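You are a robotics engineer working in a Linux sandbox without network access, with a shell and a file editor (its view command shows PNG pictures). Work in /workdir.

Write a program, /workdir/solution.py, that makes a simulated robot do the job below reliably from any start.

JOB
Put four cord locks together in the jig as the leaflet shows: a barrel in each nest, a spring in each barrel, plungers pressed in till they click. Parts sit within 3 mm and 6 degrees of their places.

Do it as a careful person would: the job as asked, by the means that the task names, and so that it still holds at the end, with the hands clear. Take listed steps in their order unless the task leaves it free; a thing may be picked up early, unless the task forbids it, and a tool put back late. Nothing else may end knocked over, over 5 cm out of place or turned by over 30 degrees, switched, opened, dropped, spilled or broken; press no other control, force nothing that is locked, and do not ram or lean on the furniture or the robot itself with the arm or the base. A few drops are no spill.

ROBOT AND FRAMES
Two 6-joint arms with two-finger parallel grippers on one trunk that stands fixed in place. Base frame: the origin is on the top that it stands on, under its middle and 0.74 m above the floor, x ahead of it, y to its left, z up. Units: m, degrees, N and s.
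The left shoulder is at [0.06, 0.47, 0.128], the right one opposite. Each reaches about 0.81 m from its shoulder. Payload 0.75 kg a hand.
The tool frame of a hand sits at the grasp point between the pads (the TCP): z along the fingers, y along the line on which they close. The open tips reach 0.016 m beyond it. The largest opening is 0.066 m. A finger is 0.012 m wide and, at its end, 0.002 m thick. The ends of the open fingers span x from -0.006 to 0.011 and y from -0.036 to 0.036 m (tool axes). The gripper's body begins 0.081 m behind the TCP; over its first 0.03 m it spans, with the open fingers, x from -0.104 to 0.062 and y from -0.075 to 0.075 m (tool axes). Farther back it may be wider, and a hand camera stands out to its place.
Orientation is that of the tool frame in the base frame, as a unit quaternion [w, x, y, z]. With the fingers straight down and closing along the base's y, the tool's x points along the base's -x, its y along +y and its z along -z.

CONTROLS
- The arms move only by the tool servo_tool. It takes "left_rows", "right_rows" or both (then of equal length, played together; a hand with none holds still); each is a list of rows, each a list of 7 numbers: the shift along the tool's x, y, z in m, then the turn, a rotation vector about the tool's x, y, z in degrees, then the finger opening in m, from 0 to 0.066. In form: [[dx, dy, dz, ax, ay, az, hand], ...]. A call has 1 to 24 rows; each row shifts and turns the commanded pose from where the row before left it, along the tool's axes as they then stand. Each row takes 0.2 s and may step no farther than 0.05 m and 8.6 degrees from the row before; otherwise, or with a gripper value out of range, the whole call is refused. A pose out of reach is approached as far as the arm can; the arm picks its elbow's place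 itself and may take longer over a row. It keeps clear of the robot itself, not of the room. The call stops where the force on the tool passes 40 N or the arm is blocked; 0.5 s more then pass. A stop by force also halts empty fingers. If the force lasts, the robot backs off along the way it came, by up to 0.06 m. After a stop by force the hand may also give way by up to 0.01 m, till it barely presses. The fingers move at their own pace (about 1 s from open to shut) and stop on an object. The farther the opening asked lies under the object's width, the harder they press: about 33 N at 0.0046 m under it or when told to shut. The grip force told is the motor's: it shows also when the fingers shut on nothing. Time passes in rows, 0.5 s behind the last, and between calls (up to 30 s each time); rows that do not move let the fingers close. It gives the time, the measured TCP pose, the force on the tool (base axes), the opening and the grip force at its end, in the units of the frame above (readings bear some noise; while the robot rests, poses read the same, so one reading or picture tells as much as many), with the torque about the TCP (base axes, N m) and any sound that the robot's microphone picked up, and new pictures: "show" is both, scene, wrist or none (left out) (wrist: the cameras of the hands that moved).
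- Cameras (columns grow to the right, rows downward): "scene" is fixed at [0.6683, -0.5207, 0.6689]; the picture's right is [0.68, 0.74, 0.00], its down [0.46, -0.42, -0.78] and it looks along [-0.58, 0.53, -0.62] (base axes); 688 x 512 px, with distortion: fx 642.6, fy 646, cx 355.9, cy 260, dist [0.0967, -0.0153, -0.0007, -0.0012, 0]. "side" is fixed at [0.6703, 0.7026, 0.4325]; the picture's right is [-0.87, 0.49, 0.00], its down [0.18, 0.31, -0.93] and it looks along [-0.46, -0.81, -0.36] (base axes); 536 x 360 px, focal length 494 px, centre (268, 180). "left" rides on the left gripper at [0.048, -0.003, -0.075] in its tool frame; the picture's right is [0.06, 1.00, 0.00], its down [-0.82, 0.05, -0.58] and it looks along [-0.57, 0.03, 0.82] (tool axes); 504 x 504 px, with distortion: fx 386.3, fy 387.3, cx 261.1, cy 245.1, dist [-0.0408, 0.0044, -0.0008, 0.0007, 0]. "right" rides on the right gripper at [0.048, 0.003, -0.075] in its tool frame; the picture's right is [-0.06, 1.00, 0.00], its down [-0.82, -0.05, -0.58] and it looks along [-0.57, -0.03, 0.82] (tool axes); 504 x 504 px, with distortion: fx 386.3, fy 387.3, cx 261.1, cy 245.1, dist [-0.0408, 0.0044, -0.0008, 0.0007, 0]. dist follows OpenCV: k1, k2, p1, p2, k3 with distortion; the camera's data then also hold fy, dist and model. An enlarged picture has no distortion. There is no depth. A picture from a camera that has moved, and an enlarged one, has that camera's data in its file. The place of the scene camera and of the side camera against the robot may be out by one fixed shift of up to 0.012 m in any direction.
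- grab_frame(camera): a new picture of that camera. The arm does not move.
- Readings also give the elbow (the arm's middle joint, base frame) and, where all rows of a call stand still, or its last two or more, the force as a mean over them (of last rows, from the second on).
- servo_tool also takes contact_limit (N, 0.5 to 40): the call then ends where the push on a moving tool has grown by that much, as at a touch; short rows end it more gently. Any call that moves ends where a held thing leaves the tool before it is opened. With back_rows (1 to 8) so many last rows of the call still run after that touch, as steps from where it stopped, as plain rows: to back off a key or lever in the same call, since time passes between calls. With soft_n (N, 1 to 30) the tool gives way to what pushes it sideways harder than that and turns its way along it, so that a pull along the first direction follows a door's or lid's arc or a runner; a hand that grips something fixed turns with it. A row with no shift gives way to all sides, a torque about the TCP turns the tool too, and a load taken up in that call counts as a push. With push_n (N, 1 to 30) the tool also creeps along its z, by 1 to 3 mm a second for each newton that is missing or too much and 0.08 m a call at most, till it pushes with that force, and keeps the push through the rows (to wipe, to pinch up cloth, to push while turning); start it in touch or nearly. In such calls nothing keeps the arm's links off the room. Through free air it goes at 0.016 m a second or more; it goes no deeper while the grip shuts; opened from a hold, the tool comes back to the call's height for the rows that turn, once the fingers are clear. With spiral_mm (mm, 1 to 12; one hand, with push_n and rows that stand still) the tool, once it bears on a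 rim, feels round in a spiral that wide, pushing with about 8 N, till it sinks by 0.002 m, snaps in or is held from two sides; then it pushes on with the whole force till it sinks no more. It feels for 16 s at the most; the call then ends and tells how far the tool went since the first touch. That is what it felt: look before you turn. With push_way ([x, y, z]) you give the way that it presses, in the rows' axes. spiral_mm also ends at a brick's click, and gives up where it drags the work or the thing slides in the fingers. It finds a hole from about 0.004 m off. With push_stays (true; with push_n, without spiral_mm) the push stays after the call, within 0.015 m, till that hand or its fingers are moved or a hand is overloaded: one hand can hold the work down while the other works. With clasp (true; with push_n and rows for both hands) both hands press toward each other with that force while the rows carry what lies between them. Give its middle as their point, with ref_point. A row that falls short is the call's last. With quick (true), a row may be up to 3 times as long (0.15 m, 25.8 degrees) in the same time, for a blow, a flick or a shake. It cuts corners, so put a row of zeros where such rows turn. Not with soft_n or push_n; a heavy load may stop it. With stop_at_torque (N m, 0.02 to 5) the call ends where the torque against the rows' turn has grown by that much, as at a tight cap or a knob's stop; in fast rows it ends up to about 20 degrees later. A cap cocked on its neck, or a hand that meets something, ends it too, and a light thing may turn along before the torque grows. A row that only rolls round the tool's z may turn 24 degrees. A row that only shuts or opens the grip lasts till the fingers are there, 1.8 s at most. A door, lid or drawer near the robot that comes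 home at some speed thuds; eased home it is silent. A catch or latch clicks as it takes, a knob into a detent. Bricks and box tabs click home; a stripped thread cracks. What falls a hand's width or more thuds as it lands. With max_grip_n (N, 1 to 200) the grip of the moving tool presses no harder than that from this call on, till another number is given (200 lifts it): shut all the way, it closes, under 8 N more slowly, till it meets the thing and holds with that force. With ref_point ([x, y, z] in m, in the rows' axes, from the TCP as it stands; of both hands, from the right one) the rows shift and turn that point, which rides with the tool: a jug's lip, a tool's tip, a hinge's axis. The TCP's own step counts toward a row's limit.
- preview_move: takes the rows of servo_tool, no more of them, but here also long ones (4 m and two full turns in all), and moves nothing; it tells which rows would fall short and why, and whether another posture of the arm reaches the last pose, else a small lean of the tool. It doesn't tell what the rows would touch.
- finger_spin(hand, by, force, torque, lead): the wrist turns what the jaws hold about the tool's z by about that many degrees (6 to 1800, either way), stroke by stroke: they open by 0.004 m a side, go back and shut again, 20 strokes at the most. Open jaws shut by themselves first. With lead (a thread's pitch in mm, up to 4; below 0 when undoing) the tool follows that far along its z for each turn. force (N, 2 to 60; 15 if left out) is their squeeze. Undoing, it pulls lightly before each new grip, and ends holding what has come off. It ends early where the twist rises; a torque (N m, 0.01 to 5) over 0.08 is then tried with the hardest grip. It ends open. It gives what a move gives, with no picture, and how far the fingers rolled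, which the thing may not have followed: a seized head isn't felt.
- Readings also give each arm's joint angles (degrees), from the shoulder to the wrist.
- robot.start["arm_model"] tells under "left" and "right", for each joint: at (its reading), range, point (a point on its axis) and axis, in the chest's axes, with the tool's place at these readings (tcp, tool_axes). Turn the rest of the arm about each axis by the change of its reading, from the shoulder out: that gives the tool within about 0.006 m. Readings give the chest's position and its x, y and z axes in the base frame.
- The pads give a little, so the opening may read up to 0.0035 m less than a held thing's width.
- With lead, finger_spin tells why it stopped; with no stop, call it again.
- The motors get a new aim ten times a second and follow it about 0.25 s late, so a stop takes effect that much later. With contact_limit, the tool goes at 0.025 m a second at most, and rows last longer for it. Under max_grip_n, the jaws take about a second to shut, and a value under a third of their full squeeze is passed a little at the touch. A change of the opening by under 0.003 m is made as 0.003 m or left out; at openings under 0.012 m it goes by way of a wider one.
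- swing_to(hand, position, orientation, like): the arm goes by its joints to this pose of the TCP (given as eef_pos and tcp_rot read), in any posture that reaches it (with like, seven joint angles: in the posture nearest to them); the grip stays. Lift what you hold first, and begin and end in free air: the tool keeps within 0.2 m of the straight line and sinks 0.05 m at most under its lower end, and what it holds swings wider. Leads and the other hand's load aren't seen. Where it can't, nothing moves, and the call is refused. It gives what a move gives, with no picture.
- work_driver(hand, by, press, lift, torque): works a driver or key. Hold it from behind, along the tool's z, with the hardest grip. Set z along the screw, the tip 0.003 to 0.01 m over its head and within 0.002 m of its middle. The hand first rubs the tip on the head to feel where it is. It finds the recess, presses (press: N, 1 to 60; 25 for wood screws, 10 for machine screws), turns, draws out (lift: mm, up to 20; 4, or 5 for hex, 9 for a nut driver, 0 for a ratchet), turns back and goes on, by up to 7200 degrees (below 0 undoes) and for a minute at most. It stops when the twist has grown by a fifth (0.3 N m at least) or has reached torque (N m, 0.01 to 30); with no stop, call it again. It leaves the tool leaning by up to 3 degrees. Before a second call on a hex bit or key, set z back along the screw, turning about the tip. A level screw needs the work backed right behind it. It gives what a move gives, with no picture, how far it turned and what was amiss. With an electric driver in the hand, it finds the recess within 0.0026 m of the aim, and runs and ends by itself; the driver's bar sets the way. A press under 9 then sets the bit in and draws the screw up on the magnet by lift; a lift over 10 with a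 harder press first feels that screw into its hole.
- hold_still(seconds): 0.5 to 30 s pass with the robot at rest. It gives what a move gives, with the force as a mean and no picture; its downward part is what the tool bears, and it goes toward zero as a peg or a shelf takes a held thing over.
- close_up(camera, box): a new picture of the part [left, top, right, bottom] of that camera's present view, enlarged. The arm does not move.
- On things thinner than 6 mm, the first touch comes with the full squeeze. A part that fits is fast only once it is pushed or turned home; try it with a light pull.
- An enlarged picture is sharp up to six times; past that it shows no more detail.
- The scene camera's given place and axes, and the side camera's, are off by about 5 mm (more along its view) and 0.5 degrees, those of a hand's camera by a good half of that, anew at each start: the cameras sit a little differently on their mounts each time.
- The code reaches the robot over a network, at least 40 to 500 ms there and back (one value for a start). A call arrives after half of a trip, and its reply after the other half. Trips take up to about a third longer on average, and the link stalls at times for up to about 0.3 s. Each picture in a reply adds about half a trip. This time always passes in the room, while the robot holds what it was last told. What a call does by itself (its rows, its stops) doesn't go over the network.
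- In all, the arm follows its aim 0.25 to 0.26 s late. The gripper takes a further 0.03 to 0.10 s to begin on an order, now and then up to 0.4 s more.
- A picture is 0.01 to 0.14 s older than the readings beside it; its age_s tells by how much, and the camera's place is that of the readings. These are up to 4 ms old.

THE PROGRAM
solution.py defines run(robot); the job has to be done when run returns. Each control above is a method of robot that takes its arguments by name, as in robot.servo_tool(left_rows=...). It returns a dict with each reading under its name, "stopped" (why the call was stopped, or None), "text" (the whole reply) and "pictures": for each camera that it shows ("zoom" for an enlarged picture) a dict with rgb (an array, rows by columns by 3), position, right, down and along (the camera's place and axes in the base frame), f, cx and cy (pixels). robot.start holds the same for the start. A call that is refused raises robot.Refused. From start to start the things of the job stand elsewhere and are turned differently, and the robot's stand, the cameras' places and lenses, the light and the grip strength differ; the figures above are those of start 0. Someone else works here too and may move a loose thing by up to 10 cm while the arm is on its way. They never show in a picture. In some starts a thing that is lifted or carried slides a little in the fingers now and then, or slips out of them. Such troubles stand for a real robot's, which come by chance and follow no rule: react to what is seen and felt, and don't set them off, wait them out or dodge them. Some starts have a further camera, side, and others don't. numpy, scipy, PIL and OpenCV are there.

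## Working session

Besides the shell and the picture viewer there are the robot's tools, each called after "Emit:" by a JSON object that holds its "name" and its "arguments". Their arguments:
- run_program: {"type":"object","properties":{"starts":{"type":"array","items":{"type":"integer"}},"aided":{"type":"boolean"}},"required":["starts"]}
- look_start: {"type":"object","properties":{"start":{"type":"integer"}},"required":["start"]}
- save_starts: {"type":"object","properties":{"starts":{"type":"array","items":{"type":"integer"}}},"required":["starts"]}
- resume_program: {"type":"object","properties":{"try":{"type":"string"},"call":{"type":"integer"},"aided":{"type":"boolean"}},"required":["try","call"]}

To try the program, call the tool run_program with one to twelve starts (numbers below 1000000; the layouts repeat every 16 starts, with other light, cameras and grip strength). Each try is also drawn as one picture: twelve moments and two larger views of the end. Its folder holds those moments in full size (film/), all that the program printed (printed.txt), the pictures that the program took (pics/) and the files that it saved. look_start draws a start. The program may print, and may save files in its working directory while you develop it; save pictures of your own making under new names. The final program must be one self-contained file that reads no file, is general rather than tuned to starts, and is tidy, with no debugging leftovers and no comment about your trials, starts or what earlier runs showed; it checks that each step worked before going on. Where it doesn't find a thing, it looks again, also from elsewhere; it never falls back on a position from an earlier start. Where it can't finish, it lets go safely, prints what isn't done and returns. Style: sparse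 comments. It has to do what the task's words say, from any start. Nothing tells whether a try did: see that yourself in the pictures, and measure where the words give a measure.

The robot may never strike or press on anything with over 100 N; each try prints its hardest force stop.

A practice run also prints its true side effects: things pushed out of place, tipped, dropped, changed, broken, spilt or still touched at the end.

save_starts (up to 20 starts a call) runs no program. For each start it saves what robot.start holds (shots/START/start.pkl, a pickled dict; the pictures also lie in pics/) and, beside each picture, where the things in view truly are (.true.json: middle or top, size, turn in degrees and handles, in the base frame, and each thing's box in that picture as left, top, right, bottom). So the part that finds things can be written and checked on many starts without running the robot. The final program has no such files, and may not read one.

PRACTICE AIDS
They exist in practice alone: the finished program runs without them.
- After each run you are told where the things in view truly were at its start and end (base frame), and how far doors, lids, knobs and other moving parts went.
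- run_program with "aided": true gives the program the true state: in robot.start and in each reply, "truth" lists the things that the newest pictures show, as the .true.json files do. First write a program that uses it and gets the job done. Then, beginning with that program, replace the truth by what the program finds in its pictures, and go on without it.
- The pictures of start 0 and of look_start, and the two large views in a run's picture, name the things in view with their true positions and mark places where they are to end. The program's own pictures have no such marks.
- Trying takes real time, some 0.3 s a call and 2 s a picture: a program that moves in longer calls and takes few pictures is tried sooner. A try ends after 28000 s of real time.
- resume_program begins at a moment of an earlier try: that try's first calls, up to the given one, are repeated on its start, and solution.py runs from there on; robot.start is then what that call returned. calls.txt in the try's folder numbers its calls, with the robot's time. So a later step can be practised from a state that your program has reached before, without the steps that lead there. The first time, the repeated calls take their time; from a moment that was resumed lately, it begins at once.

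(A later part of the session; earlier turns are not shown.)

```bash
cd /workdir && cat src/i_work.py
```

```text
# ---------------------------------------------------------------- planning

@functools.cache
def grasps(kind, standing):
    """Ways to hold a part: the tool's pose in the part's frame, the held spot, the gap and the gap a quarter turn on."""
    tilts = np.array([0, 8, 16, 24, 32, 40, 46, 52, 70, 90, 110, 128, 134, 140, 160, 180]) * DEG
    options = []
    for heading, tilt in itertools.product(np.arange(0, 360, 15 if kind.round else 90) * DEG, np.unique([tilts, -tilts])):
        half, height = (kind.head, kind.hold) if abs(tilt) < 100 * DEG else (kind.foot, kind.height - kind.hold)
        R = about('z', heading) @ DOWN @ about('y', tilt)
        widths = 2 * (half[::-1] if abs(np.cos(heading)) > 0.5 else half)
        options.append((pose(UP * height - R @ (PAD if standing else PAD + 2 * MM * UP), R), UP * height, *widths))
    return [np.array(column) for column in zip(*options)]


def withdrawn(tools, distance):
    return shifted(tools, -tools[..., :3, 2] * distance)


class Plan:
    """How to take a part: the arm, and one of the part's grasps."""

    def __init__(self, cost, arm=None, part=None, grasp=None, spot=None, width=None, other=None):
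        self.cost, self.arm, self.part = cost, arm, part
        self.grasp, self.spot, self.width, self.other = grasp, spot, width, other


class Planner(Bench):
    """Weighs the ways to take a part, to put it in and to set it down for a better grip."""
    HOVER, SLACK, DETOUR = 50 * MM, 12 * MM, 8

    def effort(self, arm, tools, width, skip, load=None):
        """What it costs to work at each tool pose; endless where there is no room. On the table the hand comes
        along its fingers and leaves with the load's corners; at a nest it comes from straight above."""
        cost = np.full(len(tools), np.inf)
        some = (tilt_of(tools) < (35 if load is None else 56) * DEG) & (np.abs(tools[:, 2, 1]) < 0.15)
        if not some.any():
            return cost
        tools, hand, posts, room, elbow = tools[some], hand_points(width + self.SLACK), self.posts(skip), [], []
        for lift in (0, 0.015, 0.03, self.HOVER):
            qs = arm.joints(shifted(tools, UP * lift) if load is None else withdrawn(tools, lift))
            points = hand if load is None or not lift else \
                np.concatenate([np.broadcast_to(hand, (len(qs), *hand.shape)), load[some]], axis=1)
            room.append(self.room.clearance(arm, qs, points, posts))
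            elbow.append(qs[:, 2])
        room, stretch = np.min(room, axis=0), np.maximum(60 * DEG - np.min(elbow, axis=0), 0)
        cost[some] = np.where(room > 0, 6 * np.clip(1 - room / (6 * MM), 0, 1) ** 2, np.inf) \
            + (tilt_of(tools) / (18 * DEG)) ** 2 + (stretch / (10 * DEG)) ** 2
        return cost

    @staticmethod
    def corners(kind, holds):
        points = carried(holds, kind.corners)
        return np.concatenate([points, np.full((*points.shape[:2], 1), MM)], axis=2)

    def to_nest(self, arm, kind, tools, width, number):
        """Turns of the part about the nest's axis, and for each the cost of putting it in with each grasp."""
        nest = self.calibration.jig() @ NESTS[number]
        spins = [upright(0, 0, 0, yaw) for yaw in np.arange(0, 360, 90 if kind.round else 180) * DEG]
        costs = []
        for spin in spins:
            at = shifted(nest @ spin, UP * kind.release) @ tools
            across, hidden = 1 - (at[:, :3, 1] @ nest[:3, 0]) ** 2, np.maximum(at[:, 2, 0], 0)
            costs.append(self.effort(arm, at, width, number) + 1.5 * across + 4 * hidden)
        return spins, np.array(costs)

    def plan(self, part, number, arms, haste=1 / 30):
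        best, options = Plan(np.inf), grasps(part.kind, part.standing)
        for arm, width in itertools.product(arms, np.unique(options[2])):
            cost = np.full(len(options[0]), np.inf)
            some = np.flatnonzero(options[2] == width)
            held = options[0][some]
            cost[some] = self.effort(arm, part.T @ held, width, part, self.corners(part.kind, np.linalg.inv(held)))
            some = np.flatnonzero(cost < best.cost)
            if len(some):
                held = options[0][some]
                detour = self.DETOUR * (1 + np.digitize(tilt_of(held) / DEG, (60, 100, 150)) * 2)
                cost[some] += np.minimum(self.to_nest(arm, part.kind, held, width, number)[1].min(0), detour) \
                    + haste * np.abs((arm.joints(part.T @ held) - arm.q) / arm.PACE).max(1)
                if cost.min() < best.cost:
                    best = Plan(cost.min(), arm, part, *(column[cost.argmin()] for column in options))
        return best

    def resting_place(self, arm, number):
        """The pose on the open table in which the held part is best left to be taken anew."""
        kind, spots = arm.load, self.room.cells[::4, ::4].reshape(-1, 3)
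        free = np.min([-self.room.depth(spots)] + [norm(spots[:, :2] - post[:2]) - post[2]
                                                   for post in self.room.TRUNK + self.posts()], axis=0)
        awkward = ((norm(spots[:, :2] - arm.chain.shoulder[:2]) - 0.37) / 0.06) ** 2 \
            + (np.maximum(0.09 - free, 0) / 0.02) ** 2 + norm(spots - arm.tool()[:3, 3]) / 0.15
        spots = spots[np.argsort(np.where(free > 0.035, awkward, np.inf))[:min(np.sum(free > 0.035), 40):4]]
        options = []
        for rest, spin in itertools.product(kind.rests if len(spots) else [], (0, 90, 180, 270)):
            if kind.round or spin % 180 == 0:
                squared = upright(0, 0, 0, spin * DEG - kind.round * yaw_of(inv(arm.hold) @ pose(rotation=DOWN)))
                places = np.array([upright(x, y, 0, yaw * DEG) @ rest @ squared
                                   for x, y, _ in spots for yaw in range(0, 360, 30)])
                costs = self.effort(arm, places @ inv(arm.hold), arm.width, None,
                                    self.corners(kind, np.broadcast_to(arm.hold, places.shape)))
                options += [(costs[k], places[k]) for k in np.argsort(costs)[:12:3] if costs[k] < np.inf]
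        if not options:
            raise Trouble('no room to set the %s down' % kind.name)
        return min(options, key=lambda option: option[0] + min(self.plan(Part(kind, option[1], 0), number, self.arms).cost, 99))[1]


# ---------------------------------------------------------------- the job

class Job(Planner):
    SQUEEZE = 1.25 * MM

    def __init__(self, robot):
        super().__init__(robot)
        self.dropped, self.last_seen, self.misses, self.ventures = False, None, 0, 0

    def use(self, arm):
        for other in self.arms:
            if other is not arm and not other.parked:
                self.park(other)
        arm.parked = False

    # ------------------------------------------------------------ taking

    def approach(self, plan, number):
        """Hovers over the part until a close look agrees with the plan."""
        arm, kind = plan.arm, plan.part.kind
        self.use(arm)
        for _ in range(4):
            old = plan.part
            if abs(arm.grip - plan.width - self.SLACK) > MM:
                arm.set_fingers(plan.width + self.SLACK)
            self.go(arm, arm.joints(withdrawn(old.T @ plan.grasp, self.HOVER)))
            near = [part for part in self.see_parts(arm, self.look(arm), self.dropped or not old.standing)
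                    if part.kind is kind and norm(part.middle - old.middle) < 0.025]
            if not near:
                self.parts = [part for part in self.parts if part is not old]
                self.forget(old.middle)
                raise Trouble('the %s is not where it was seen' % kind.name)
            plan = self.plan(min(near, key=lambda part: norm(part.middle - old.middle)), number, [arm], haste=1 / 4)
            if not plan.arm:
                raise Trouble('no room to take the %s' % kind.name)
            gap = twist(inv(withdrawn(plan.part.T @ plan.grasp, self.HOVER)) @ arm.tool())
            if norm(gap[:3]) < 15 * MM and norm(gap[3:]) < 20 * DEG:
                return plan
        raise Trouble('the hand did not get over the %s' % kind.name)

    def pick(self, plan):
        arm, part, kind = plan.arm, plan.part, plan.part.kind
        tool = part.T @ plan.grasp
        if abs(arm.grip - plan.width - self.SLACK) > MM:
            arm.set_fingers(plan.width + self.SLACK)
        arm.way_out = withdrawn(tool, self.HOVER)
        arm.line(withdrawn(tool, 33 * MM))
        if arm.lower(tool, -tool[:3, 2], step=4 * MM) > 2 * MM:
            raise Trouble('the fingers did not get down round the %s' % kind.name)
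        arm.relax()
        hold = inv(arm.tool()) @ part.T
        arm.set_fingers(0)
        note('grip', kind.name, arm.name, arm.opening, plan.width, tilt_of(tool) / DEG, twist(hold @ plan.grasp) / spread_of(1, 1))
        width = min(plan.width, plan.other, key=lambda width: abs(width - self.SQUEEZE - arm.opening))
        if abs(width - self.SQUEEZE - arm.opening) > 1.6 * MM:
            arm.set_fingers(plan.width + self.SLACK)
            self.dropped = True
            raise Trouble('the grip missed the %s' % kind.name)
        self.parts = [other for other in self.parts if other is not part]
        # The fingers square the part up; their gap tells whether it was seen a quarter turn off.
        planned = inv(plan.grasp) @ upright(0, 0, 0, 0 if width == plan.width else np.pi / 2)
        arm.load, arm.width, self.misses = kind, width, 0
        arm.hold = shifted(planned, (apply(hold, plan.spot) - apply(planned, plan.spot)) * (1, 0, 1))
        arm.back_out()

    @staticmethod
    def check_grip(arm):
        if arm.opening < arm.width - 4 * MM:
            raise Trouble('the %s has left the hand' % arm.load.name)

    def see_load(self, arm, view):
        """Finds how the part sits between the fingers: as last known, unless it has clearly slid."""
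        self.check_grip(arm)
        down = -arm.tool()[2, :3]
        pad = inv(arm.mount) @ pose(PAD, about('y', np.arctan2(down[0], down[2])))
        group = [(arm.load.shape, inv(arm.mount @ pad) @ arm.hold)]
        # A coil's outline tells its distance poorly, so a spring is taken to slide only downward.
        level = 0.15 if arm.load is SPRING else 1.5
        kept = Fit(view, group, pad, spread_of((level, 0.7, 1), (0.7, 0.8, 0.7)))
        slid = [search(view, group, [pad @ pose((0, 0, slide * MM), about('y', tilt * DEG)) for slide in (-2, 2, 6)],
                       spread_of((2 * level, 0.7, 4), (1, 12 if tilt else 1, 1)), radius=30, keep=2, prior=pad)
                for tilt in range(-24, 25, 6)]

        def worth(fit):
            moved = twist(inv(pad) @ fit.T)
            return fit.evidence() + 0.3 * (fit is kept) - 0.2 * norm(moved[:3]) / MM - 0.1 * abs(moved[4]) / DEG

        fit = max([kept, *filter(None, slid)], key=worth)
        note('   load', kept.support, fit.support, twist(inv(pad) @ fit.T) / spread_of(1, 1))
        if fit.support < 0.4:
            raise Trouble('the %s is not seen in the hand' % arm.load.name)
        arm.hold = arm.mount @ fit.T @ group[0][1]

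    def let_go(self, arm):
        arm.relax()
        arm.load = None
        arm.set_fingers(arm.width + self.SLACK)

    def set_down(self, arm, number):
        kind, place = arm.load, self.resting_place(arm, number)
        note('set down', kind.name, place[:3, 3] / MM, lean_of(place) / DEG)
        self.go(arm, arm.joints(withdrawn(place @ inv(arm.hold), self.HOVER)))
        view = self.look(arm)
        try:
            self.see_load(arm, view)
        except Trouble:
            self.dropped = True
        self.see_parts(arm, view)
        if any(norm(part.middle[:2] - place[:2, 3]) < 0.04 for part in self.parts):
            raise Trouble('the place for the %s is taken' % kind.name)
        tool = place @ inv(arm.hold)
        arm.way_out = withdrawn(tool, self.HOVER)
        arm.line(shifted(tool, UP * 14 * MM))
        arm.lower(shifted(tool, UP * -5 * MM), touch=11 * MM, step=2 * MM, give=3 * MM)
        self.parts.append(Part(kind, shifted(arm.tool() @ arm.hold, UP * (tool - arm.tool())[2, 3]), 0.2))
        self.let_go(arm)
        arm.back_out()

    # ------------------------------------------------------------ putting in

    def see_nest(self, arm, view, number):
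        fit = self.see_jig(arm, view)
        if not fit:
            raise Trouble('the jig is not seen')
        return view.pose @ fit.T @ NESTS[number]

    def insert(self, arm, number, spin):
        """Lowers the held part into its place and lets it go; a plunger is pressed on until it clicks."""
        kind, nest, clicks = arm.load, self.calibration.jig() @ NESTS[number], arm.clicks

        def at(height):
            return shifted(nest @ spin, UP * height) @ inv(arm.hold)

        self.go(arm, arm.joints(at(kind.rim + 18 * MM)))
        for _ in range(3):
            view = self.look(arm)
            self.see_load(arm, view)
            nest = self.see_nest(arm, view, number)
            gap = twist(inv(at(kind.rim + 16 * MM)) @ arm.tool())
            if norm(gap[3:]) > 12 * DEG:
                raise Trouble('the %s has turned in the hand' % kind.name)
            arm.line(at(kind.rim + 11 * MM))
            if norm(gap[:3]) < 8 * MM and norm(gap[3:]) < 4 * DEG:
                break
        arm.way_out = at(kind.rim + 18 * MM)
        height = kind.release + arm.lower(at(kind.release), touch=kind.rim - kind.release + MM)
        note('insert', kind.name, arm.name, number, height / MM, tilt_of(arm.tool()) / DEG, arm.q[2] / DEG)
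        if height > kind.rim - 3.5 * MM:
            raise Trouble('the %s did not go in' % kind.name)
        if kind is PLUNGER and arm.clicks == clicks:
            arm.lower(at(kind.seat - 10 * MM), touch=1, step=3 * MM, give=45 * MM)
            note('pressed', arm.clicks - clicks)
        self.check_grip(arm)
        self.let_go(arm)
        if kind is SPRING:
            arm.set_fingers(0)
            if arm.opening > arm.width / 2:
                arm.load, arm.hold = kind, inv(arm.tool()) @ shifted(nest @ spin, UP * height)
                raise Trouble('the spring has not dropped')
        self.filled[number].append(kind)
        arm.back_out()

    def press(self, arm, number):
        """Presses a plunger with the shut fingertips."""
        tip = pose((3.6 * MM, 0, 15.5 * MM))
        options = np.array([pose(UP * PLUNGER.height, about('z', heading * DEG) @ DOWN @ about('y', tilt * DEG)) @ inv(tip)
                            for heading in (0, 90) for tilt in (0, 10, -10, 20, -20)])
        spins, costs = self.to_nest(arm, PLUNGER, options, 0, number)
        spin, option = np.unravel_index(costs.argmin(), costs.shape)
        nest, tool = self.calibration.jig() @ NESTS[number], spins[spin] @ options[option]
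        arm.set_fingers(0)
        self.go(arm, arm.joints(shifted(nest @ tool, UP * (PLUNGER.seat + 30 * MM))))
        tool = shifted(self.see_nest(arm, self.look(arm), number) @ tool, UP * PLUNGER.seat)
        arm.way_out = shifted(tool, UP * 30 * MM)
        arm.line(shifted(tool, UP * 18 * MM))
        arm.lower(shifted(tool, UP * -10 * MM), touch=18 * MM, step=3 * MM, give=45 * MM)
        arm.relax()
        arm.back_out()

    def seated(self, arm, number):
        """Whether a look from above shows the last part in its place."""
        kind = self.filled[number][-1]
        nest, heading = self.calibration.jig() @ NESTS[number], yaw_of(arm.tool() @ pose(rotation=DOWN))
        for turned, distance in ((0, 0.13), (90, 0.15), (40, 0.17)):
            view = self.look(arm) if kind is not SPRING and not turned else \
                self.look_at(arm, apply(nest, UP * 0.02), distance, heading + np.array([turned, -turned]) * DEG, -0.5)
            fit = self.see_jig(arm, view)
            if fit:
                at = fit.T @ NESTS[number]
                around = [(NEST, at)] + [(other.shape, at @ pose(UP * other.seat)) for other in self.filled[number]
                                         if other is not kind and other is not SPRING]
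                fit = Fit(view, [(kind.shape, np.eye(4))], at @ pose(UP * kind.seat), spread_of(1, 1), around)
                note('   seated', kind.name, fit.support, fit.count, twist(inv(at @ pose(UP * kind.seat)) @ fit.T) / spread_of(1, 1))
                if fit.support > 0.45:
                    return True
        return False

    # ------------------------------------------------------------ the whole

    def forget(self, spot):
        """A part is missed here, so the table round it needs another look."""
        self.last_seen = spot[:2]
        self.room.looks[norm(self.room.cells[..., :2] - spot[:2]) < 0.25] = 0

    def hunt(self, kind, attempt):
        """Looks for parts of a kind, first round the spot where one went missing."""
        self.room.looks *= 0.5
        for part in self.parts:
            part.distance, part.score = part.distance + 0.03, part.score - 0.1
            if part.kind is kind and part.sightings > 2 and attempt > 2 and self.ventures < 7:
                self.room.widen(part.middle)
                self.ventures += 1
        if self.last_seen is not None and attempt % 4 < 3:
            places = [(self.arms[int(self.last_seen[1] < 0)], self.last_seen, 0.1 + 0.03 * attempt)]
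        else:
            places = [(arm, (0.13, 0.2 * arm.side), 0.24 + 0.05 * (attempt % 4)) for arm in self.arms]
        for arm, centre, width in places:
            self.use(arm)
            self.survey(arm, centre, width, self.dropped or attempt > 3)

    def recover(self):
        for arm in self.arms:
            if arm.load and not arm.parked:
                arm.set_fingers(0)
                if arm.opening < arm.width - 4 * MM:
                    note('lost', arm.load.name)
                    arm.load, self.dropped = None, True
                    self.forget(arm.tool()[:3, 3])
            arm.back_out()
            if arm.astray:
                arm.swing(arm.q)

    def step(self, kind, number, attempt):
        """One go at a nest: takes a part unless one is held, and puts it in or sets it down to take it better."""
        if not any(arm.load for arm in self.arms):
            plans = [self.plan(part, number, self.arms) for part in self.parts if part.kind is kind]
            note('fill', kind.name, number, np.array([plan.cost for plan in plans]))
            plan = min(plans + [Plan(np.inf)], key=lambda plan: plan.cost)
            if not plan.arm:
                return self.hunt(kind, attempt)
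            self.pick(self.approach(plan, number))
        arm = next(arm for arm in self.arms if arm.load)
        spins, costs = self.to_nest(arm, kind, inv(arm.hold)[None], arm.width, number)
        self.misses += 1
        if self.misses > 3 or costs.min() > self.DETOUR + 1 + attempt:
            return self.set_down(arm, number)
        self.insert(arm, number, spins[costs.argmin()])

    def confirm(self, kind, number, clicks):
        arm = next(arm for arm in self.arms if not arm.parked)
        if not self.seated(arm, number):
            self.dropped = True
            self.forget(arm.tool()[:3, 3])
            for attempt in range(4):
                self.hunt(kind, attempt)
            if sum(part.kind is kind for part in self.parts) > sum(kind not in kinds for kinds in self.filled):
                self.filled[number].pop()
                raise Trouble('the %s has not stayed in' % kind.name)
            self.use(arm)
        for _ in range(2):
            if kind is PLUNGER and sum(arm.clicks for arm in self.arms) == clicks:
                self.press(arm, number)

    def fill(self, kind, number):
        clicks, failed = sum(arm.clicks for arm in self.arms), False
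        for attempt in range(24):
            try:
                if failed:
                    self.recover()
                if kind not in self.filled[number]:
                    self.step(kind, number, attempt)
                if kind in self.filled[number]:
                    self.confirm(kind, number, clicks)
                    self.dropped, self.last_seen = False, None
                    return
                failed = False
            except Trouble as trouble:
                note('TROUBLE', trouble)
                failed = True
        raise Trouble('no %s could be put into nest %d' % (kind.name, number + 1))

    def insist(self, action, *arguments):
        for attempt in range(3):
            try:
                self.recover()
                return action(*arguments)
            except Trouble as trouble:
                note('TROUBLE', trouble)
                if attempt == 2:
                    raise

    def get_to_know(self, arm):
        self.use(arm)
        self.calibrate(arm)
        for _ in range(4):
            self.survey(arm, (0.13, 0.2 * arm.side), 0.24)

    def work(self):
        for action, arm in itertools.product((self.wake, self.get_to_know), self.arms):
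            self.insist(action, arm)
        for kind in (BARREL, SPRING, PLUNGER):
            supply = np.mean([part.middle for part in self.parts if part.kind is kind] or [UP], axis=0)
            for number in np.argsort([-norm((self.calibration.jig() @ nest)[:3, 3] - supply) for nest in NESTS]):
                self.fill(kind, int(number))

    def withdraw(self, arm):
        """Puts down what is still held and takes the hand clear."""
        if arm.load:
            self.set_down(arm, 0)
        if not arm.parked:
            self.park(arm)


def note(*words):
    with open('notes.txt', 'a') as file, np.printoptions(precision=2, suppress=True):
        print(*[round(float(w), 4) if isinstance(w, float) else w for w in words], file=file)


def run(robot):
    job = Job(robot)
    for action, *arguments in [(job.work,)] + [(job.insist, job.withdraw, arm) for arm in job.arms]:
        try:
            action(*arguments)
        except (Trouble, robot.Refused) as trouble:
            print('Stopped:', trouble)
    missing = ['the %s in nest %d' % (kind.name, number + 1) for kind in (BARREL, SPRING, PLUNGER)
               for number, kinds in enumerate(job.filled) if kind not in kinds]
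    print('Not done: ' + ', '.join(missing) if missing else 'All four cord locks are put together.')
```

```bash
cd /workdir && cat src/a_geom.py src/b_shape.py src/d_kin.py src/e_arm.py
```

```text
"""Assembles four cord locks in the jig: barrels, then springs, then plungers.

The arms' readings are only roughly right, so every grasp and every insertion is steered by
the hand camera: shape models are fitted to the edges in its picture, which gives the part and
its target in one frame.
"""
import functools
import itertools
import re

import cv2
import numpy as np
from scipy import ndimage
from scipy.spatial.transform import Rotation

MM = 0.001
DEG = np.pi / 180
UP = np.array([0.0, 0.0, 1.0])
DOWN = np.diag([-1.0, 1.0, -1.0])
WIDE = 0.066


# ---------------------------------------------------------------- poses

def pose(position=(0, 0, 0), rotation=None):
    T = np.eye(4)
    T[:3, 3] = position
    if rotation is not None:
        T[:3, :3] = rotation
    return T


def turn(vector):
    return Rotation.from_rotvec(vector).as_matrix()


def about(axis, angle):
    c, s, zero = np.cos(angle), np.sin(angle), np.zeros_like(angle, float)
    rows = [[c, zero, s], [zero, zero + 1, zero], [-s, zero, c]] if axis == 'y' else \
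        [[c, -s, zero], [s, c, zero], [zero, zero, zero + 1]]
    return np.moveaxis(np.array(rows), (0, 1), (-2, -1))


def rotvec(R):
    return Rotation.from_matrix(R[:3, :3]).as_rotvec()


def upright(x, y, z=0.0, yaw=0.0):
    return pose((x, y, z), turn(UP * yaw))


def inv(T):
    return pose(-T[:3, :3].T @ T[:3, 3], T[:3, :3].T)


def apply(T, points):
    return np.asarray(points) @ T[:3, :3].T + T[:3, 3]


def carried(poses, points):
    return points[..., :3] @ np.swapaxes(poses[:, :3, :3], 1, 2) + poses[:, None, :3, 3]


def twist(T):
    return np.r_[T[:3, 3], rotvec(T)]


def untwist(v):
    return pose(v[:3], turn(v[3:]))


def shifted(T, shift):
    T = T.copy()
    T[..., :3, 3] += shift
    return T


def between(A, B, share):
    return pose(A[:3, 3] + share * (B[:3, 3] - A[:3, 3]), A[:3, :3] @ turn(share * rotvec(inv(A) @ B)))


def yaw_of(T):
    return np.arctan2(T[1, 0] - T[0, 1], T[0, 0] + T[1, 1])


def lean_of(T):
    return np.arccos(np.clip(T[2, 2], -1, 1))


def tilt_of(tools):
    return np.arccos(np.clip(-tools[..., 2, 2], -1, 1))


def spread_of(shift, angle):
    return np.r_[np.broadcast_to(shift, 3) * MM, np.broadcast_to(angle, 3) * DEG]


def norm(v):
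    return np.linalg.norm(v, axis=-1)


def unit(v):
    return v / np.maximum(norm(v), 1e-12)[..., None]


# ---------------------------------------------------------------- shapes

class Shape:
    """A skin over rounded rectangles (half x, half y, corner radius, z; mm), listed from the outside in.
    A cord hole (half y, z, radius) shows as a circle on both long sides."""

    def __init__(self, rings, steps=3, creases=(), hole=None):
        rings = np.array(rings, float) * MM
        quarter = np.repeat(np.arange(4), steps + 1)
        angle = (quarter + np.tile(np.linspace(0, 1, steps + 1), 4)) * np.pi / 2
        side = np.array([(1, 1), (-1, 1), (-1, -1), (1, -1)])[quarter]
        grid = np.array([np.c_[side * (hx - r + 1e-6, hy - r + 1e-6) + r * np.c_[np.cos(angle), np.sin(angle)],
                               np.full(len(angle), z)] for hx, hy, r, z in rings])
        ahead = np.roll(grid, -1, axis=1)
        quads = np.stack([grid[:-1], ahead[:-1], ahead[1:], grid[1:]], axis=2)
        normals = unit(np.cross(quads[:, :, 2] - quads[:, :, 0], quads[:, :, 3] - quads[:, :, 1]))
        closed = np.concatenate([np.broadcast_to(-UP, normals[:1].shape), normals,
                                 np.broadcast_to(UP, normals[:1].shape)])
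        crease = np.zeros(grid.shape[:2], bool)
        crease[list(creases)] = True
        self.vertices = grid.reshape(-1, 3)
        self.quads, self.normals = quads.reshape(-1, 4, 3), normals.reshape(-1, 3)
        self.start = np.concatenate([grid, grid[:-1]]).reshape(-1, 3)
        self.end = np.concatenate([ahead, grid[1:]]).reshape(-1, 3)
        self.faces = np.stack([np.concatenate([closed[:-1], np.roll(normals, 1, axis=1)]).reshape(-1, 3),
                               np.concatenate([closed[1:], normals]).reshape(-1, 3)], axis=1)
        self.crease = np.r_[crease.ravel(), np.zeros(len(self.normals), bool)]
        for sign in (1, -1) if hole else ():
            circle = (about('y', np.arange(12) * np.pi / 6) @ UP * hole[2] + (0, sign * hole[0], hole[1])) * MM
            self.start, self.end = np.r_[self.start, circle], np.r_[self.end, np.roll(circle, 1, axis=0)]
            self.faces = np.r_[self.faces, np.tile((0, sign, 0), (12, 2, 1))]
            self.crease = np.r_[self.crease, np.ones(12, bool)]
        hx, hy, _, z = rings[-1]
        self.quads = np.concatenate([self.quads, [[(hx, hy, z), (-hx, hy, z), (-hx, -hy, z), (hx, -hy, z)]]])
        self.normals = np.concatenate([self.normals, [UP]])

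    def edges(self, eye):
        """Indices of the outlines and creases that face the eye."""
        facing = np.einsum('nkj,nj->nk', self.faces, eye - self.start) > 0
        outline = facing[:, 0] != facing[:, 1]
        return np.flatnonzero(outline | (self.crease & facing.all(1)))

    def hides(self, points, eye):
        front = np.einsum('nj,nj->n', self.normals, eye - self.quads[:, 0]) > 0
        quads, normals = self.quads[front], self.normals[front]
        rays = unit(eye - points)
        reach = (np.einsum('nj,nj->n', normals, quads[:, 0]) - points @ normals.T) / (rays @ normals.T + 1e-12)
        hit = reach > 0.3 * MM
        for k in range(4):
            inward = np.cross(normals, quads[:, (k + 1) % 4] - quads[:, k])
            hit &= points @ inward.T + reach * (rays @ inward.T) >= np.einsum('nj,nj->n', inward, quads[:, k])
        return hit.any(1)


class Wire:
    """Bare lines that are always in sight."""

    def __init__(self, lines):
        self.start, self.end, self.vertices = lines[:, 0], lines[:, 1], lines.reshape(-1, 3)

    def edges(self, eye):
        return np.arange(len(self.start))

    def hides(self, points, eye):
        return np.zeros(len(points), bool)


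def finger_lines(opening):
    """Outer ridge, tip and inner ridge of each finger in the tool's frame."""
    lines = np.array([[(8.5, 2.5, 15.5), (14.7, 14.3, -14)], [(8.5, 0, 15.5), (-1.2, 0, 15.5)],
                      [(-1.2, 0, 15.5), (-15.2, 3.8, -24)]]) * MM + (0, opening / 2, 0)
    return np.r_[lines, lines * (1, -1, 1)]


def hand_points(opening):
    """Points on the hand in the tool's frame, each with the room it needs."""
    half = opening / 2 / MM
    finger = [(x, half + y, z, room) for z, xs, ys, room in
              ((15.5, (-1, 8.5), (0, 2.5), 1), (0, (-7, 12), (1.5, 9), 3), (-14, (-12, 15), (3, 14.5), 4),
               (-40, (-21, 20), (5, 25), 7), (-66, (-30, 27), (5, 40), 9)) for x in xs for y in ys]
    rail = [(x, y, z, 10) for x in (-35, 0, 35) for y in (25, max(55, half + 42)) for z in (-81, -120)]
    bracket = [(x, y, z, 10) for x, z in ((-70, -81), (-104, -88), (-104, -120), (-80, -150), (62, -72), (62, -100))
               for y in (0, 24)]
    wrist = [(x, y, z, 10) for x, y in ((-38, 0), (-27, 27), (0, 38), (27, 27), (38, 0)) for z in (-160, -205)]
    points = np.array(finger + rail + bracket + wrist) * MM
    return np.r_[points, points * (1, -1, 1, 1)]


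class Kind:
    """A sort of part. In mm: the half sizes of its head and its foot, its height, how high up the fingers take it,
    and above the jig's plate the rim that it enters, its foot when it is let go and its foot at the end.
    `bar` is the score from which a patch of a picture counts as one; `lie` is its lean when it has fallen over."""

    def __init__(self, name, shape, head, foot, height, hold, rim, release, seat, bar, lie=90):
        self.name, self.shape, self.bar, self.head, self.foot = name, shape, bar, np.array(head) * MM, np.array(foot) * MM
        self.height, self.hold, self.rim, self.release, self.seat = np.array([height, hold, rim, release, seat]) * MM
        self.round = head[0] == head[1]
        self.middle = UP * self.height / 2
        self.corners = np.array([(x * half[0], y * half[1], z, MM) for half, z in ((self.foot, 0), (self.head, self.height))
                                 for x in (-1, 1) for y in (-1, 1)])
        tipped = [(0, 0, 0), (lie, 0, 0)] + ([] if self.round else [(0, lie, 0), (180, 0, 0)])
        self.rests = []
        for R in turn(np.array(tipped) * DEG):
            self.rests.append(pose(-R @ self.middle - UP * ((shape.vertices - self.middle) @ R[2]).min(), R))


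BARREL = Kind('barrel', Shape([(11.4, 9.9, 2.8, 0), (12, 10.5, 3.4, 0.6), (12, 10.5, 3.4, 31.4), (11.4, 9.9, 2.8, 32),
                               (9.85, 8.25, 2.5, 32), (8.75, 7.15, 1.4, 30.9), (8.75, 7.15, 1.4, 14)],
                              creases=(2, 5), hole=(10.5, 24.75, 4.05)),
              head=(12, 10.5), foot=(12, 10.5), height=32, hold=22, rim=11.6, release=0.5, seat=0, bar=1.48)
SPRING = Kind('spring', Shape([(5.8, 5.8, 5.8, 0.7), (6.3, 6.3, 6.3, 1.2), (6.3, 6.3, 6.3, 14.8), (5.8, 5.8, 5.8, 15.3),
                               (5.3, 5.3, 5.3, 14.8), (5.3, 5.3, 5.3, 1.2)], steps=5, creases=(5,)),
              head=(6.3, 6.3), foot=(6.3, 6.3), height=16, hold=13, rim=32, release=23.5, seat=3, bar=1.6)
PLUNGER = Kind('plunger', Shape([(7.8, 6.1, 1.4, 0), (8.4, 6.7, 2, 0.6), (8.4, 6.7, 2, 20), (10.5, 9, 3, 20),
                                 (10.5, 9, 3, 26.5), (9, 7.5, 1.5, 28)], creases=(4, 5), hole=(6.7, 9.75, 4)),
               head=(10.5, 9), foot=(8.4, 6.7), height=28, hold=24, rim=32, release=21.5, seat=19, bar=1.5, lie=84)
NEST = Shape([(17.5, 16, 2.5, 0), (17.5, 16, 2.5, 11.6), (13.85, 12.35, 1, 11.6), (12.35, 10.85, 0.2, 10.1),
              (12.35, 10.85, 0.2, 0)], creases=(1, 3))
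PAD = np.array([3, 0, 13]) * MM
PITCH, PLATE, PLATE_HALF, NEST_DEPTH = 56 * MM, 10 * MM, np.array([132, 30]) * MM, 11.6 * MM
NESTS = [upright((k - 1.5) * PITCH, 0) for k in range(4)]


# ---------------------------------------------------------------- kinematics

class Chain:
    """Joints: heading, upper arm's lean, elbow, forearm roll, wrist pitch, wrist roll."""

    def __init__(self, model, chest):
        points = np.array(model['point'], float)
        self.shoulder = points[1] + chest
        self.upper, self.fore = norm(points[3] - points[1]), norm(points[5] - points[3])
        self.hand = norm(np.array(model['tcp']) - points[5])

    def forward(self, q):
        """The tool's pose for one set of joints or for many."""
        q = np.asarray(q).T
        R = about('z', q[0]) @ about('y', q[1])
        elbow = self.shoulder + R[..., 2] * self.upper
        R = R @ about('y', q[2])
        wrist = elbow + R[..., 2] * self.fore
        R = R @ about('z', q[3]) @ about('y', q[4]) @ about('z', q[5])
        T = np.zeros(R.shape[:-2] + (4, 4))
        T[..., :3, :3], T[..., :3, 3], T[..., 3, 3] = R, wrist + R[..., 2] * self.hand, 1
        return T

    def inverse(self, T):
        """Joints for one pose or for many; one that is out of reach gives a stretched elbow."""
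        x, y, z = (T[..., :3, 3] - T[..., :3, 2] * self.hand - self.shoulder).T
        out = np.hypot(x, y)
        bend = np.arccos(np.clip((out ** 2 + z ** 2 - self.upper ** 2 - self.fore ** 2)
                                 / (2 * self.upper * self.fore), -1, 1))
        lean = np.arctan2(out, z) - np.arctan2(self.fore * np.sin(bend), self.upper + self.fore * np.cos(bend))
        heading = np.arctan2(y, x)
        R = np.swapaxes(about('z', heading) @ about('y', lean + bend), -1, -2) @ T[..., :3, :3]
        return np.array([heading, lean, bend, np.arctan2(R[..., 1, 2], R[..., 0, 2]),
                         np.arccos(np.clip(R[..., 2, 2], -1, 1)), np.arctan2(R[..., 2, 1], -R[..., 2, 0])]).T


# ---------------------------------------------------------------- arms

class Trouble(Exception):
    """A step did not go as planned."""


class Barred(Trouble):
    """The robot would not go that way."""


class Calibration:
    """Kalman filter for what parts each arm's readings from the truth, and for the jig's place."""
    ARM = np.r_[np.full(6, 2 * DEG), 3 * DEG, 3 * DEG, DEG, DEG, spread_of(1.5, 0.3)]

    def __init__(self):
        self.state = np.zeros(2 * len(self.ARM) + 3)
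        self.cov = np.diag(np.r_[self.ARM, self.ARM, 0.3, 0.3, 1] ** 2)

    def jig(self, state=None):
        x, y, yaw = (self.state if state is None else state)[-3:]
        return upright(x, y, PLATE, yaw)

    def guesses(self, count):
        return np.random.default_rng(0).multivariate_normal(self.state, self.cov, count)

    def update(self, residual, noise):
        state = self.state
        for _ in range(3):
            miss = residual(state)
            J = np.array([residual(state + step) - miss for step in np.eye(len(state)) * 1e-6]).T / 1e-6
            miss = miss + J @ (self.state - state)
            weight = np.linalg.inv(J @ self.cov @ J.T + noise)
            gain = self.cov @ J.T @ weight
            state = self.state - gain @ miss
        if miss @ weight @ miss > 40:
            return False
        cov = self.cov - gain @ J @ self.cov
        self.state, self.cov = state, (cov + cov.T) / 2
        return True


class Friction:
    """How far each joint's command has to lead the joint, by posture and by the way it moves; learnt on the go."""
    SCALE = np.array([0.15, 0.6, 0.4, 0.1, 0.25, 0.2])[:, None, None] * DEG

    def __init__(self):
        self.weights = np.array([(0, 0, 0.2, 0), (-1, -1.6, 1.1, 0.45), (-0.2, 0, 0.5, 0), (0, 0, 0.1, 0),
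                                 (0, 0, 0.35, 0), (0, 0, 0.25, 0)]) * DEG
        self.cov = np.eye(4) * self.SCALE ** 2

    @staticmethod
    def terms(q, way):
        out = np.full(6, np.sin(q[1]) - 0.5)
        return np.c_[np.ones(6), out, way, way * out]

    def lead(self, q, way):
        return (self.weights * self.terms(q, way)).sum(1)

    def learn(self, q, way, lead):
        for joint in np.flatnonzero(way):
            terms, scale = self.terms(q, way)[joint], self.SCALE[joint, 0, 0]
            cov = self.cov[joint] + np.diag([1, 0, 1, 0]) * (0.06 * scale) ** 2
            gain = cov @ terms / (terms @ cov @ terms + (0.12 * scale) ** 2)
            self.weights[joint] += gain * (lead[joint] - self.weights[joint] @ terms)
            self.cov[joint] = cov - np.outer(gain, terms @ cov)


class Arm:
    """One arm. Poses and joints given to it are true ones; it turns them into what the motors should read."""
    STILL = np.array([0.03, 0.03, 0.04, 0.1, 0.08, 0.15]) * DEG
    SOFT = np.array([1, 1, 1, 4, 4, 4])
    PACE = np.array([4, 4, 5, 7, 7, 7.5]) * DEG

    def __init__(self, robot, name, calibration):
        self.robot, self.name, self.calibration = robot, name, calibration
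        self.side = 1 if name == 'left' else -1
        self.terms = slice(0, 16) if name == 'left' else slice(16, 32)
        self.chain = Chain(robot.start['arm_model'][name], np.array(robot.start['chest position']))
        self.friction = Friction()
        self.clicks, self.barred, self.astray, self.way_out = 0, [], False, None
        self.take(robot.start)
        self.command = self.chain.forward(self.read)
        self.mount = inv(self.command) @ View(robot.start['pictures'][name]).pose
        self.mount_known, self.sightings = False, 0
        self.grip = WIDE
        self.load, self.hold, self.width, self.parked = None, None, None, False

    def take(self, reply):
        w, x, y, z = reply[self.name + '_tcp_rot']
        self.read = self.chain.inverse(pose(reply[self.name + '_eef_pos'], Rotation.from_quat([x, y, z, w]).as_matrix()))
        self.opening, self.force = reply[self.name + '_opening'], np.array(reply[self.name + '_ft_force'])
        self.reply = reply
        self.clicks += bool(re.search(r'heard:.*(snap|click)', reply.get('text', '')))

    def bend(self, q, state=None):
        """What each joint truly stands at beyond its reading: an offset and a sag under load."""
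        terms = (self.calibration.state if state is None else state)[self.terms]
        _, lean, elbow, roll, pitch, _ = np.asarray(q).T
        fore = self.chain.fore * np.sin(lean + elbow)
        loads = (0 * lean, self.chain.upper * np.sin(lean) + fore - 0.4, fore - 0.29, np.sin(roll) * np.sin(pitch),
                 np.sin(lean + elbow + pitch), 0 * lean)
        return terms[:6] + np.r_[0, terms[6:10], 0] * np.transpose(loads)

    @property
    def q(self):
        return self.read + self.bend(self.read)

    def tool(self, state=None):
        terms = (self.calibration.state if state is None else state)[self.terms]
        return self.chain.forward(self.read + self.bend(self.read, state)) @ untwist(terms[10:])

    def joints(self, T):
        return self.chain.inverse(T @ inv(untwist(self.calibration.state[self.terms][10:])))

    def reading(self, q):
        return q - self.bend(q - self.bend(q - self.bend(q)))

    def swing(self, q):
        """Goes to a nearby pose by an absolute order, after which the commanded pose is known again."""
        read = self.reading(q)
        goal = self.chain.forward(read + self.friction.lead(read, np.zeros(6)))
        try:
            self.take(self.robot.swing_to(hand=self.name, position=goal[:3, 3].tolist(), orientation=np.roll(
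                Rotation.from_matrix(goal[:3, :3]).as_quat(), 1).tolist(), like=self.reply[self.name + '_joint angles']))
        except self.robot.Refused as refusal:
            raise Trouble(str(refusal)) from None
        self.command, self.astray = goal, False
        self.check()

    def check(self):
        cut_short = 'out of reach' in self.reply['text']
        if cut_short or self.reply['stopped']:
            self.command, self.astray = self.chain.forward(self.read), True
            if cut_short or 'blocked' in self.reply['stopped']:
                self.barred.append(self.q)
            raise Trouble(self.reply['stopped'] or 'the %s hand fell short' % self.name)

    def drive(self, aims):
        rows, poses = [], [self.command]
        for goal in self.chain.forward(aims):
            start, step = poses[-1], twist(inv(poses[-1]) @ goal)
            count = int(max(norm(step[:3]) / 0.047, norm(step[3:]) / (8.3 * DEG))) + 1
            for k in range(count):
                # The robot rounds each row, so the commanded pose is kept up with rounded steps.
                step = twist(inv(poses[-1]) @ between(start, goal, (k + 1) / count))
                shift, angles = step[:3].round(4), (step[3:] / DEG).round(2)
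                poses.append(poses[-1] @ pose(shift, turn(angles * DEG)))
                rows.append([*shift.tolist(), *angles.tolist(), float(self.grip)])
        for first in range(0, len(rows), 24):
            order = {self.name + '_rows': rows[first:first + 24]}
            short = len(rows) > 4 and re.search(r'fall short: rows? (\d+)', self.robot.preview_move(**order)['text'])
            if short:
                read = self.chain.inverse(poses[first + int(short[1])])
                self.barred.append(read + self.bend(read))
                raise Barred('the %s hand would fall short' % self.name)
            self.take(self.robot.servo_tool(**order))
            self.command = poses[min(first + 24, len(rows))]
            self.check()

    def follow(self, path, free=True):
        """Runs through joint positions, leading each joint by its friction, and then takes the lead off."""
        anchor, way, aims = self.read, np.zeros(6), []
        for read in map(self.reading, path):
            moving = np.abs(read - anchor) > self.STILL
            way, anchor = np.where(moving, np.sign(read - anchor), way), np.where(moving, read, anchor)
            if not aims:
                aims.append(self.read + self.friction.lead(self.read, way))
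            aims.append(read + self.friction.lead(read, way))
        self.drive(aims + [aims[-1]] * 2 + [read + self.friction.lead(read, np.zeros(6))])
        if np.abs(read - self.read).max() > 4 * DEG:
            self.astray = True
            raise Trouble('the %s arm is not where it was sent' % self.name)
        if free:
            self.friction.learn(read, way, aims[-1] - self.read)

    def travel(self, corners):
        corners = np.array([self.q, *corners])
        marks = np.r_[0, np.cumsum(np.abs(np.diff(corners, axis=0) / self.PACE).max(1) + 1e-6)]
        steps = np.r_[0.3, 0.7, np.ones(max(int(marks[-1]) - 1, 0)), 0.7, 0.3]
        at = np.cumsum(steps) / steps.sum() * marks[-1]
        self.follow(np.array([np.interp(at, marks, joint) for joint in corners.T]).T)

    def line(self, T, step=8 * MM, free=True):
        start = self.tool()
        gap = twist(inv(start) @ T)
        count = int(max(norm(gap[:3]), norm(gap[3:]) * 0.1) / step) + 1
        self.follow([self.joints(between(start, T, (k + 1) / count)) for k in range(count)], free)

    def lower(self, T, way=UP, touch=0.0, step=2.5 * MM, give=7 * MM):
        """Comes down to a pose from the given direction, in steps that each make up for the last one's error.
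        Nearer than `touch`, what a step falls short by turns into a push, until that reaches `give` or a click
        is heard. Returns the distance that is left."""
        def joints(distance):
            return self.joints(shifted(T, way * distance))

        def remaining():
            return (self.tool() - T)[:3, 3] @ way

        if self.way_out is None:
            self.way_out = self.tool()
        left, clicks, owed = remaining(), self.clicks, 0.0
        ahead, course = max(left - step, 0), joints(0) - self.q
        # A joint that is ahead waits for the others: to turn back it would have to cross its whole friction.
        steady = np.sign(course) * (np.abs(course) > 0.5 * DEG)

        def onward(moves):
            return np.where(moves * steady < 0, 0, moves)

        moves = onward(joints(ahead) - self.q)
        ways = np.where(steady, steady, np.sign(moves) * (np.abs(moves) > self.STILL))
        aim = self.read + moves + self.friction.lead(self.read, ways)
        levers = (self.chain.forward(self.q + np.eye(6) * 1e-4) - self.chain.forward(self.q))[:, :3, 3] @ way / 1e-4
        push = -levers * self.SOFT / (levers ** 2 @ self.SOFT)
        for _ in range(int((left + give) / step) + 12):
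            self.drive([aim] * 2)
            was, left = left, remaining()
            short, before = left - ahead, ahead
            owed = 0 if left < touch <= was else max(owed + short, 0)
            note('   lower', round(left / MM, 1), round(owed / MM, 1), (self.tool() - shifted(T, way * left))[:2, 3] / MM, norm(rotvec(inv(T) @ self.tool())) / DEG, self.force)
            stuck = owed > (give if left < touch else 20 * MM) and short > step / 2
            if left < 0.7 * MM or stuck or self.clicks > clicks or self.force[2] > 34:
                break
            ahead = max(min(left - step, ahead), 0)
            if left < touch and short > 0:
                aim = aim + joints(ahead) - joints(before) + push * short + 0.7 * (joints(left) - self.q)
            else:
                aim = aim + onward(joints(ahead) - self.q)
        return left

    def relax(self):
        self.drive([self.read + self.friction.lead(self.read, np.zeros(6))] * 2)

    def back_out(self):
        """Returns to where the last descent began."""
        if self.way_out is not None:
            self.line(self.way_out, free=False)
            self.way_out = None

    def set_fingers(self, opening):
        self.grip = opening
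        self.drive([self.chain.inverse(self.command)] * 2)

    def look(self):
        view = View(self.robot.grab_frame(camera=self.name)['pictures'][self.name])
        if not self.mount_known:
            self.find_fingers(view)
        view.pose = self.tool() @ self.mount
        view.mask_fingers(inv(self.mount), self.opening)
        return view

    def find_fingers(self, view):
        """The fingertips in the picture tell how the camera sits on the hand."""
        group, given = [(Wire(finger_lines(self.opening)), np.eye(4))], inv(self.mount)
        seeds = [shifted(given, given[:3, 3] * farther) for farther in np.linspace(-0.14, 0.14, 15)]
        fit = search(view, group, seeds, spread_of(3, 0.3), radius=35, prior=given)
        if fit and fit.support > 0.75:
            self.mount, self.mount_known = inv(fit.T), True
```

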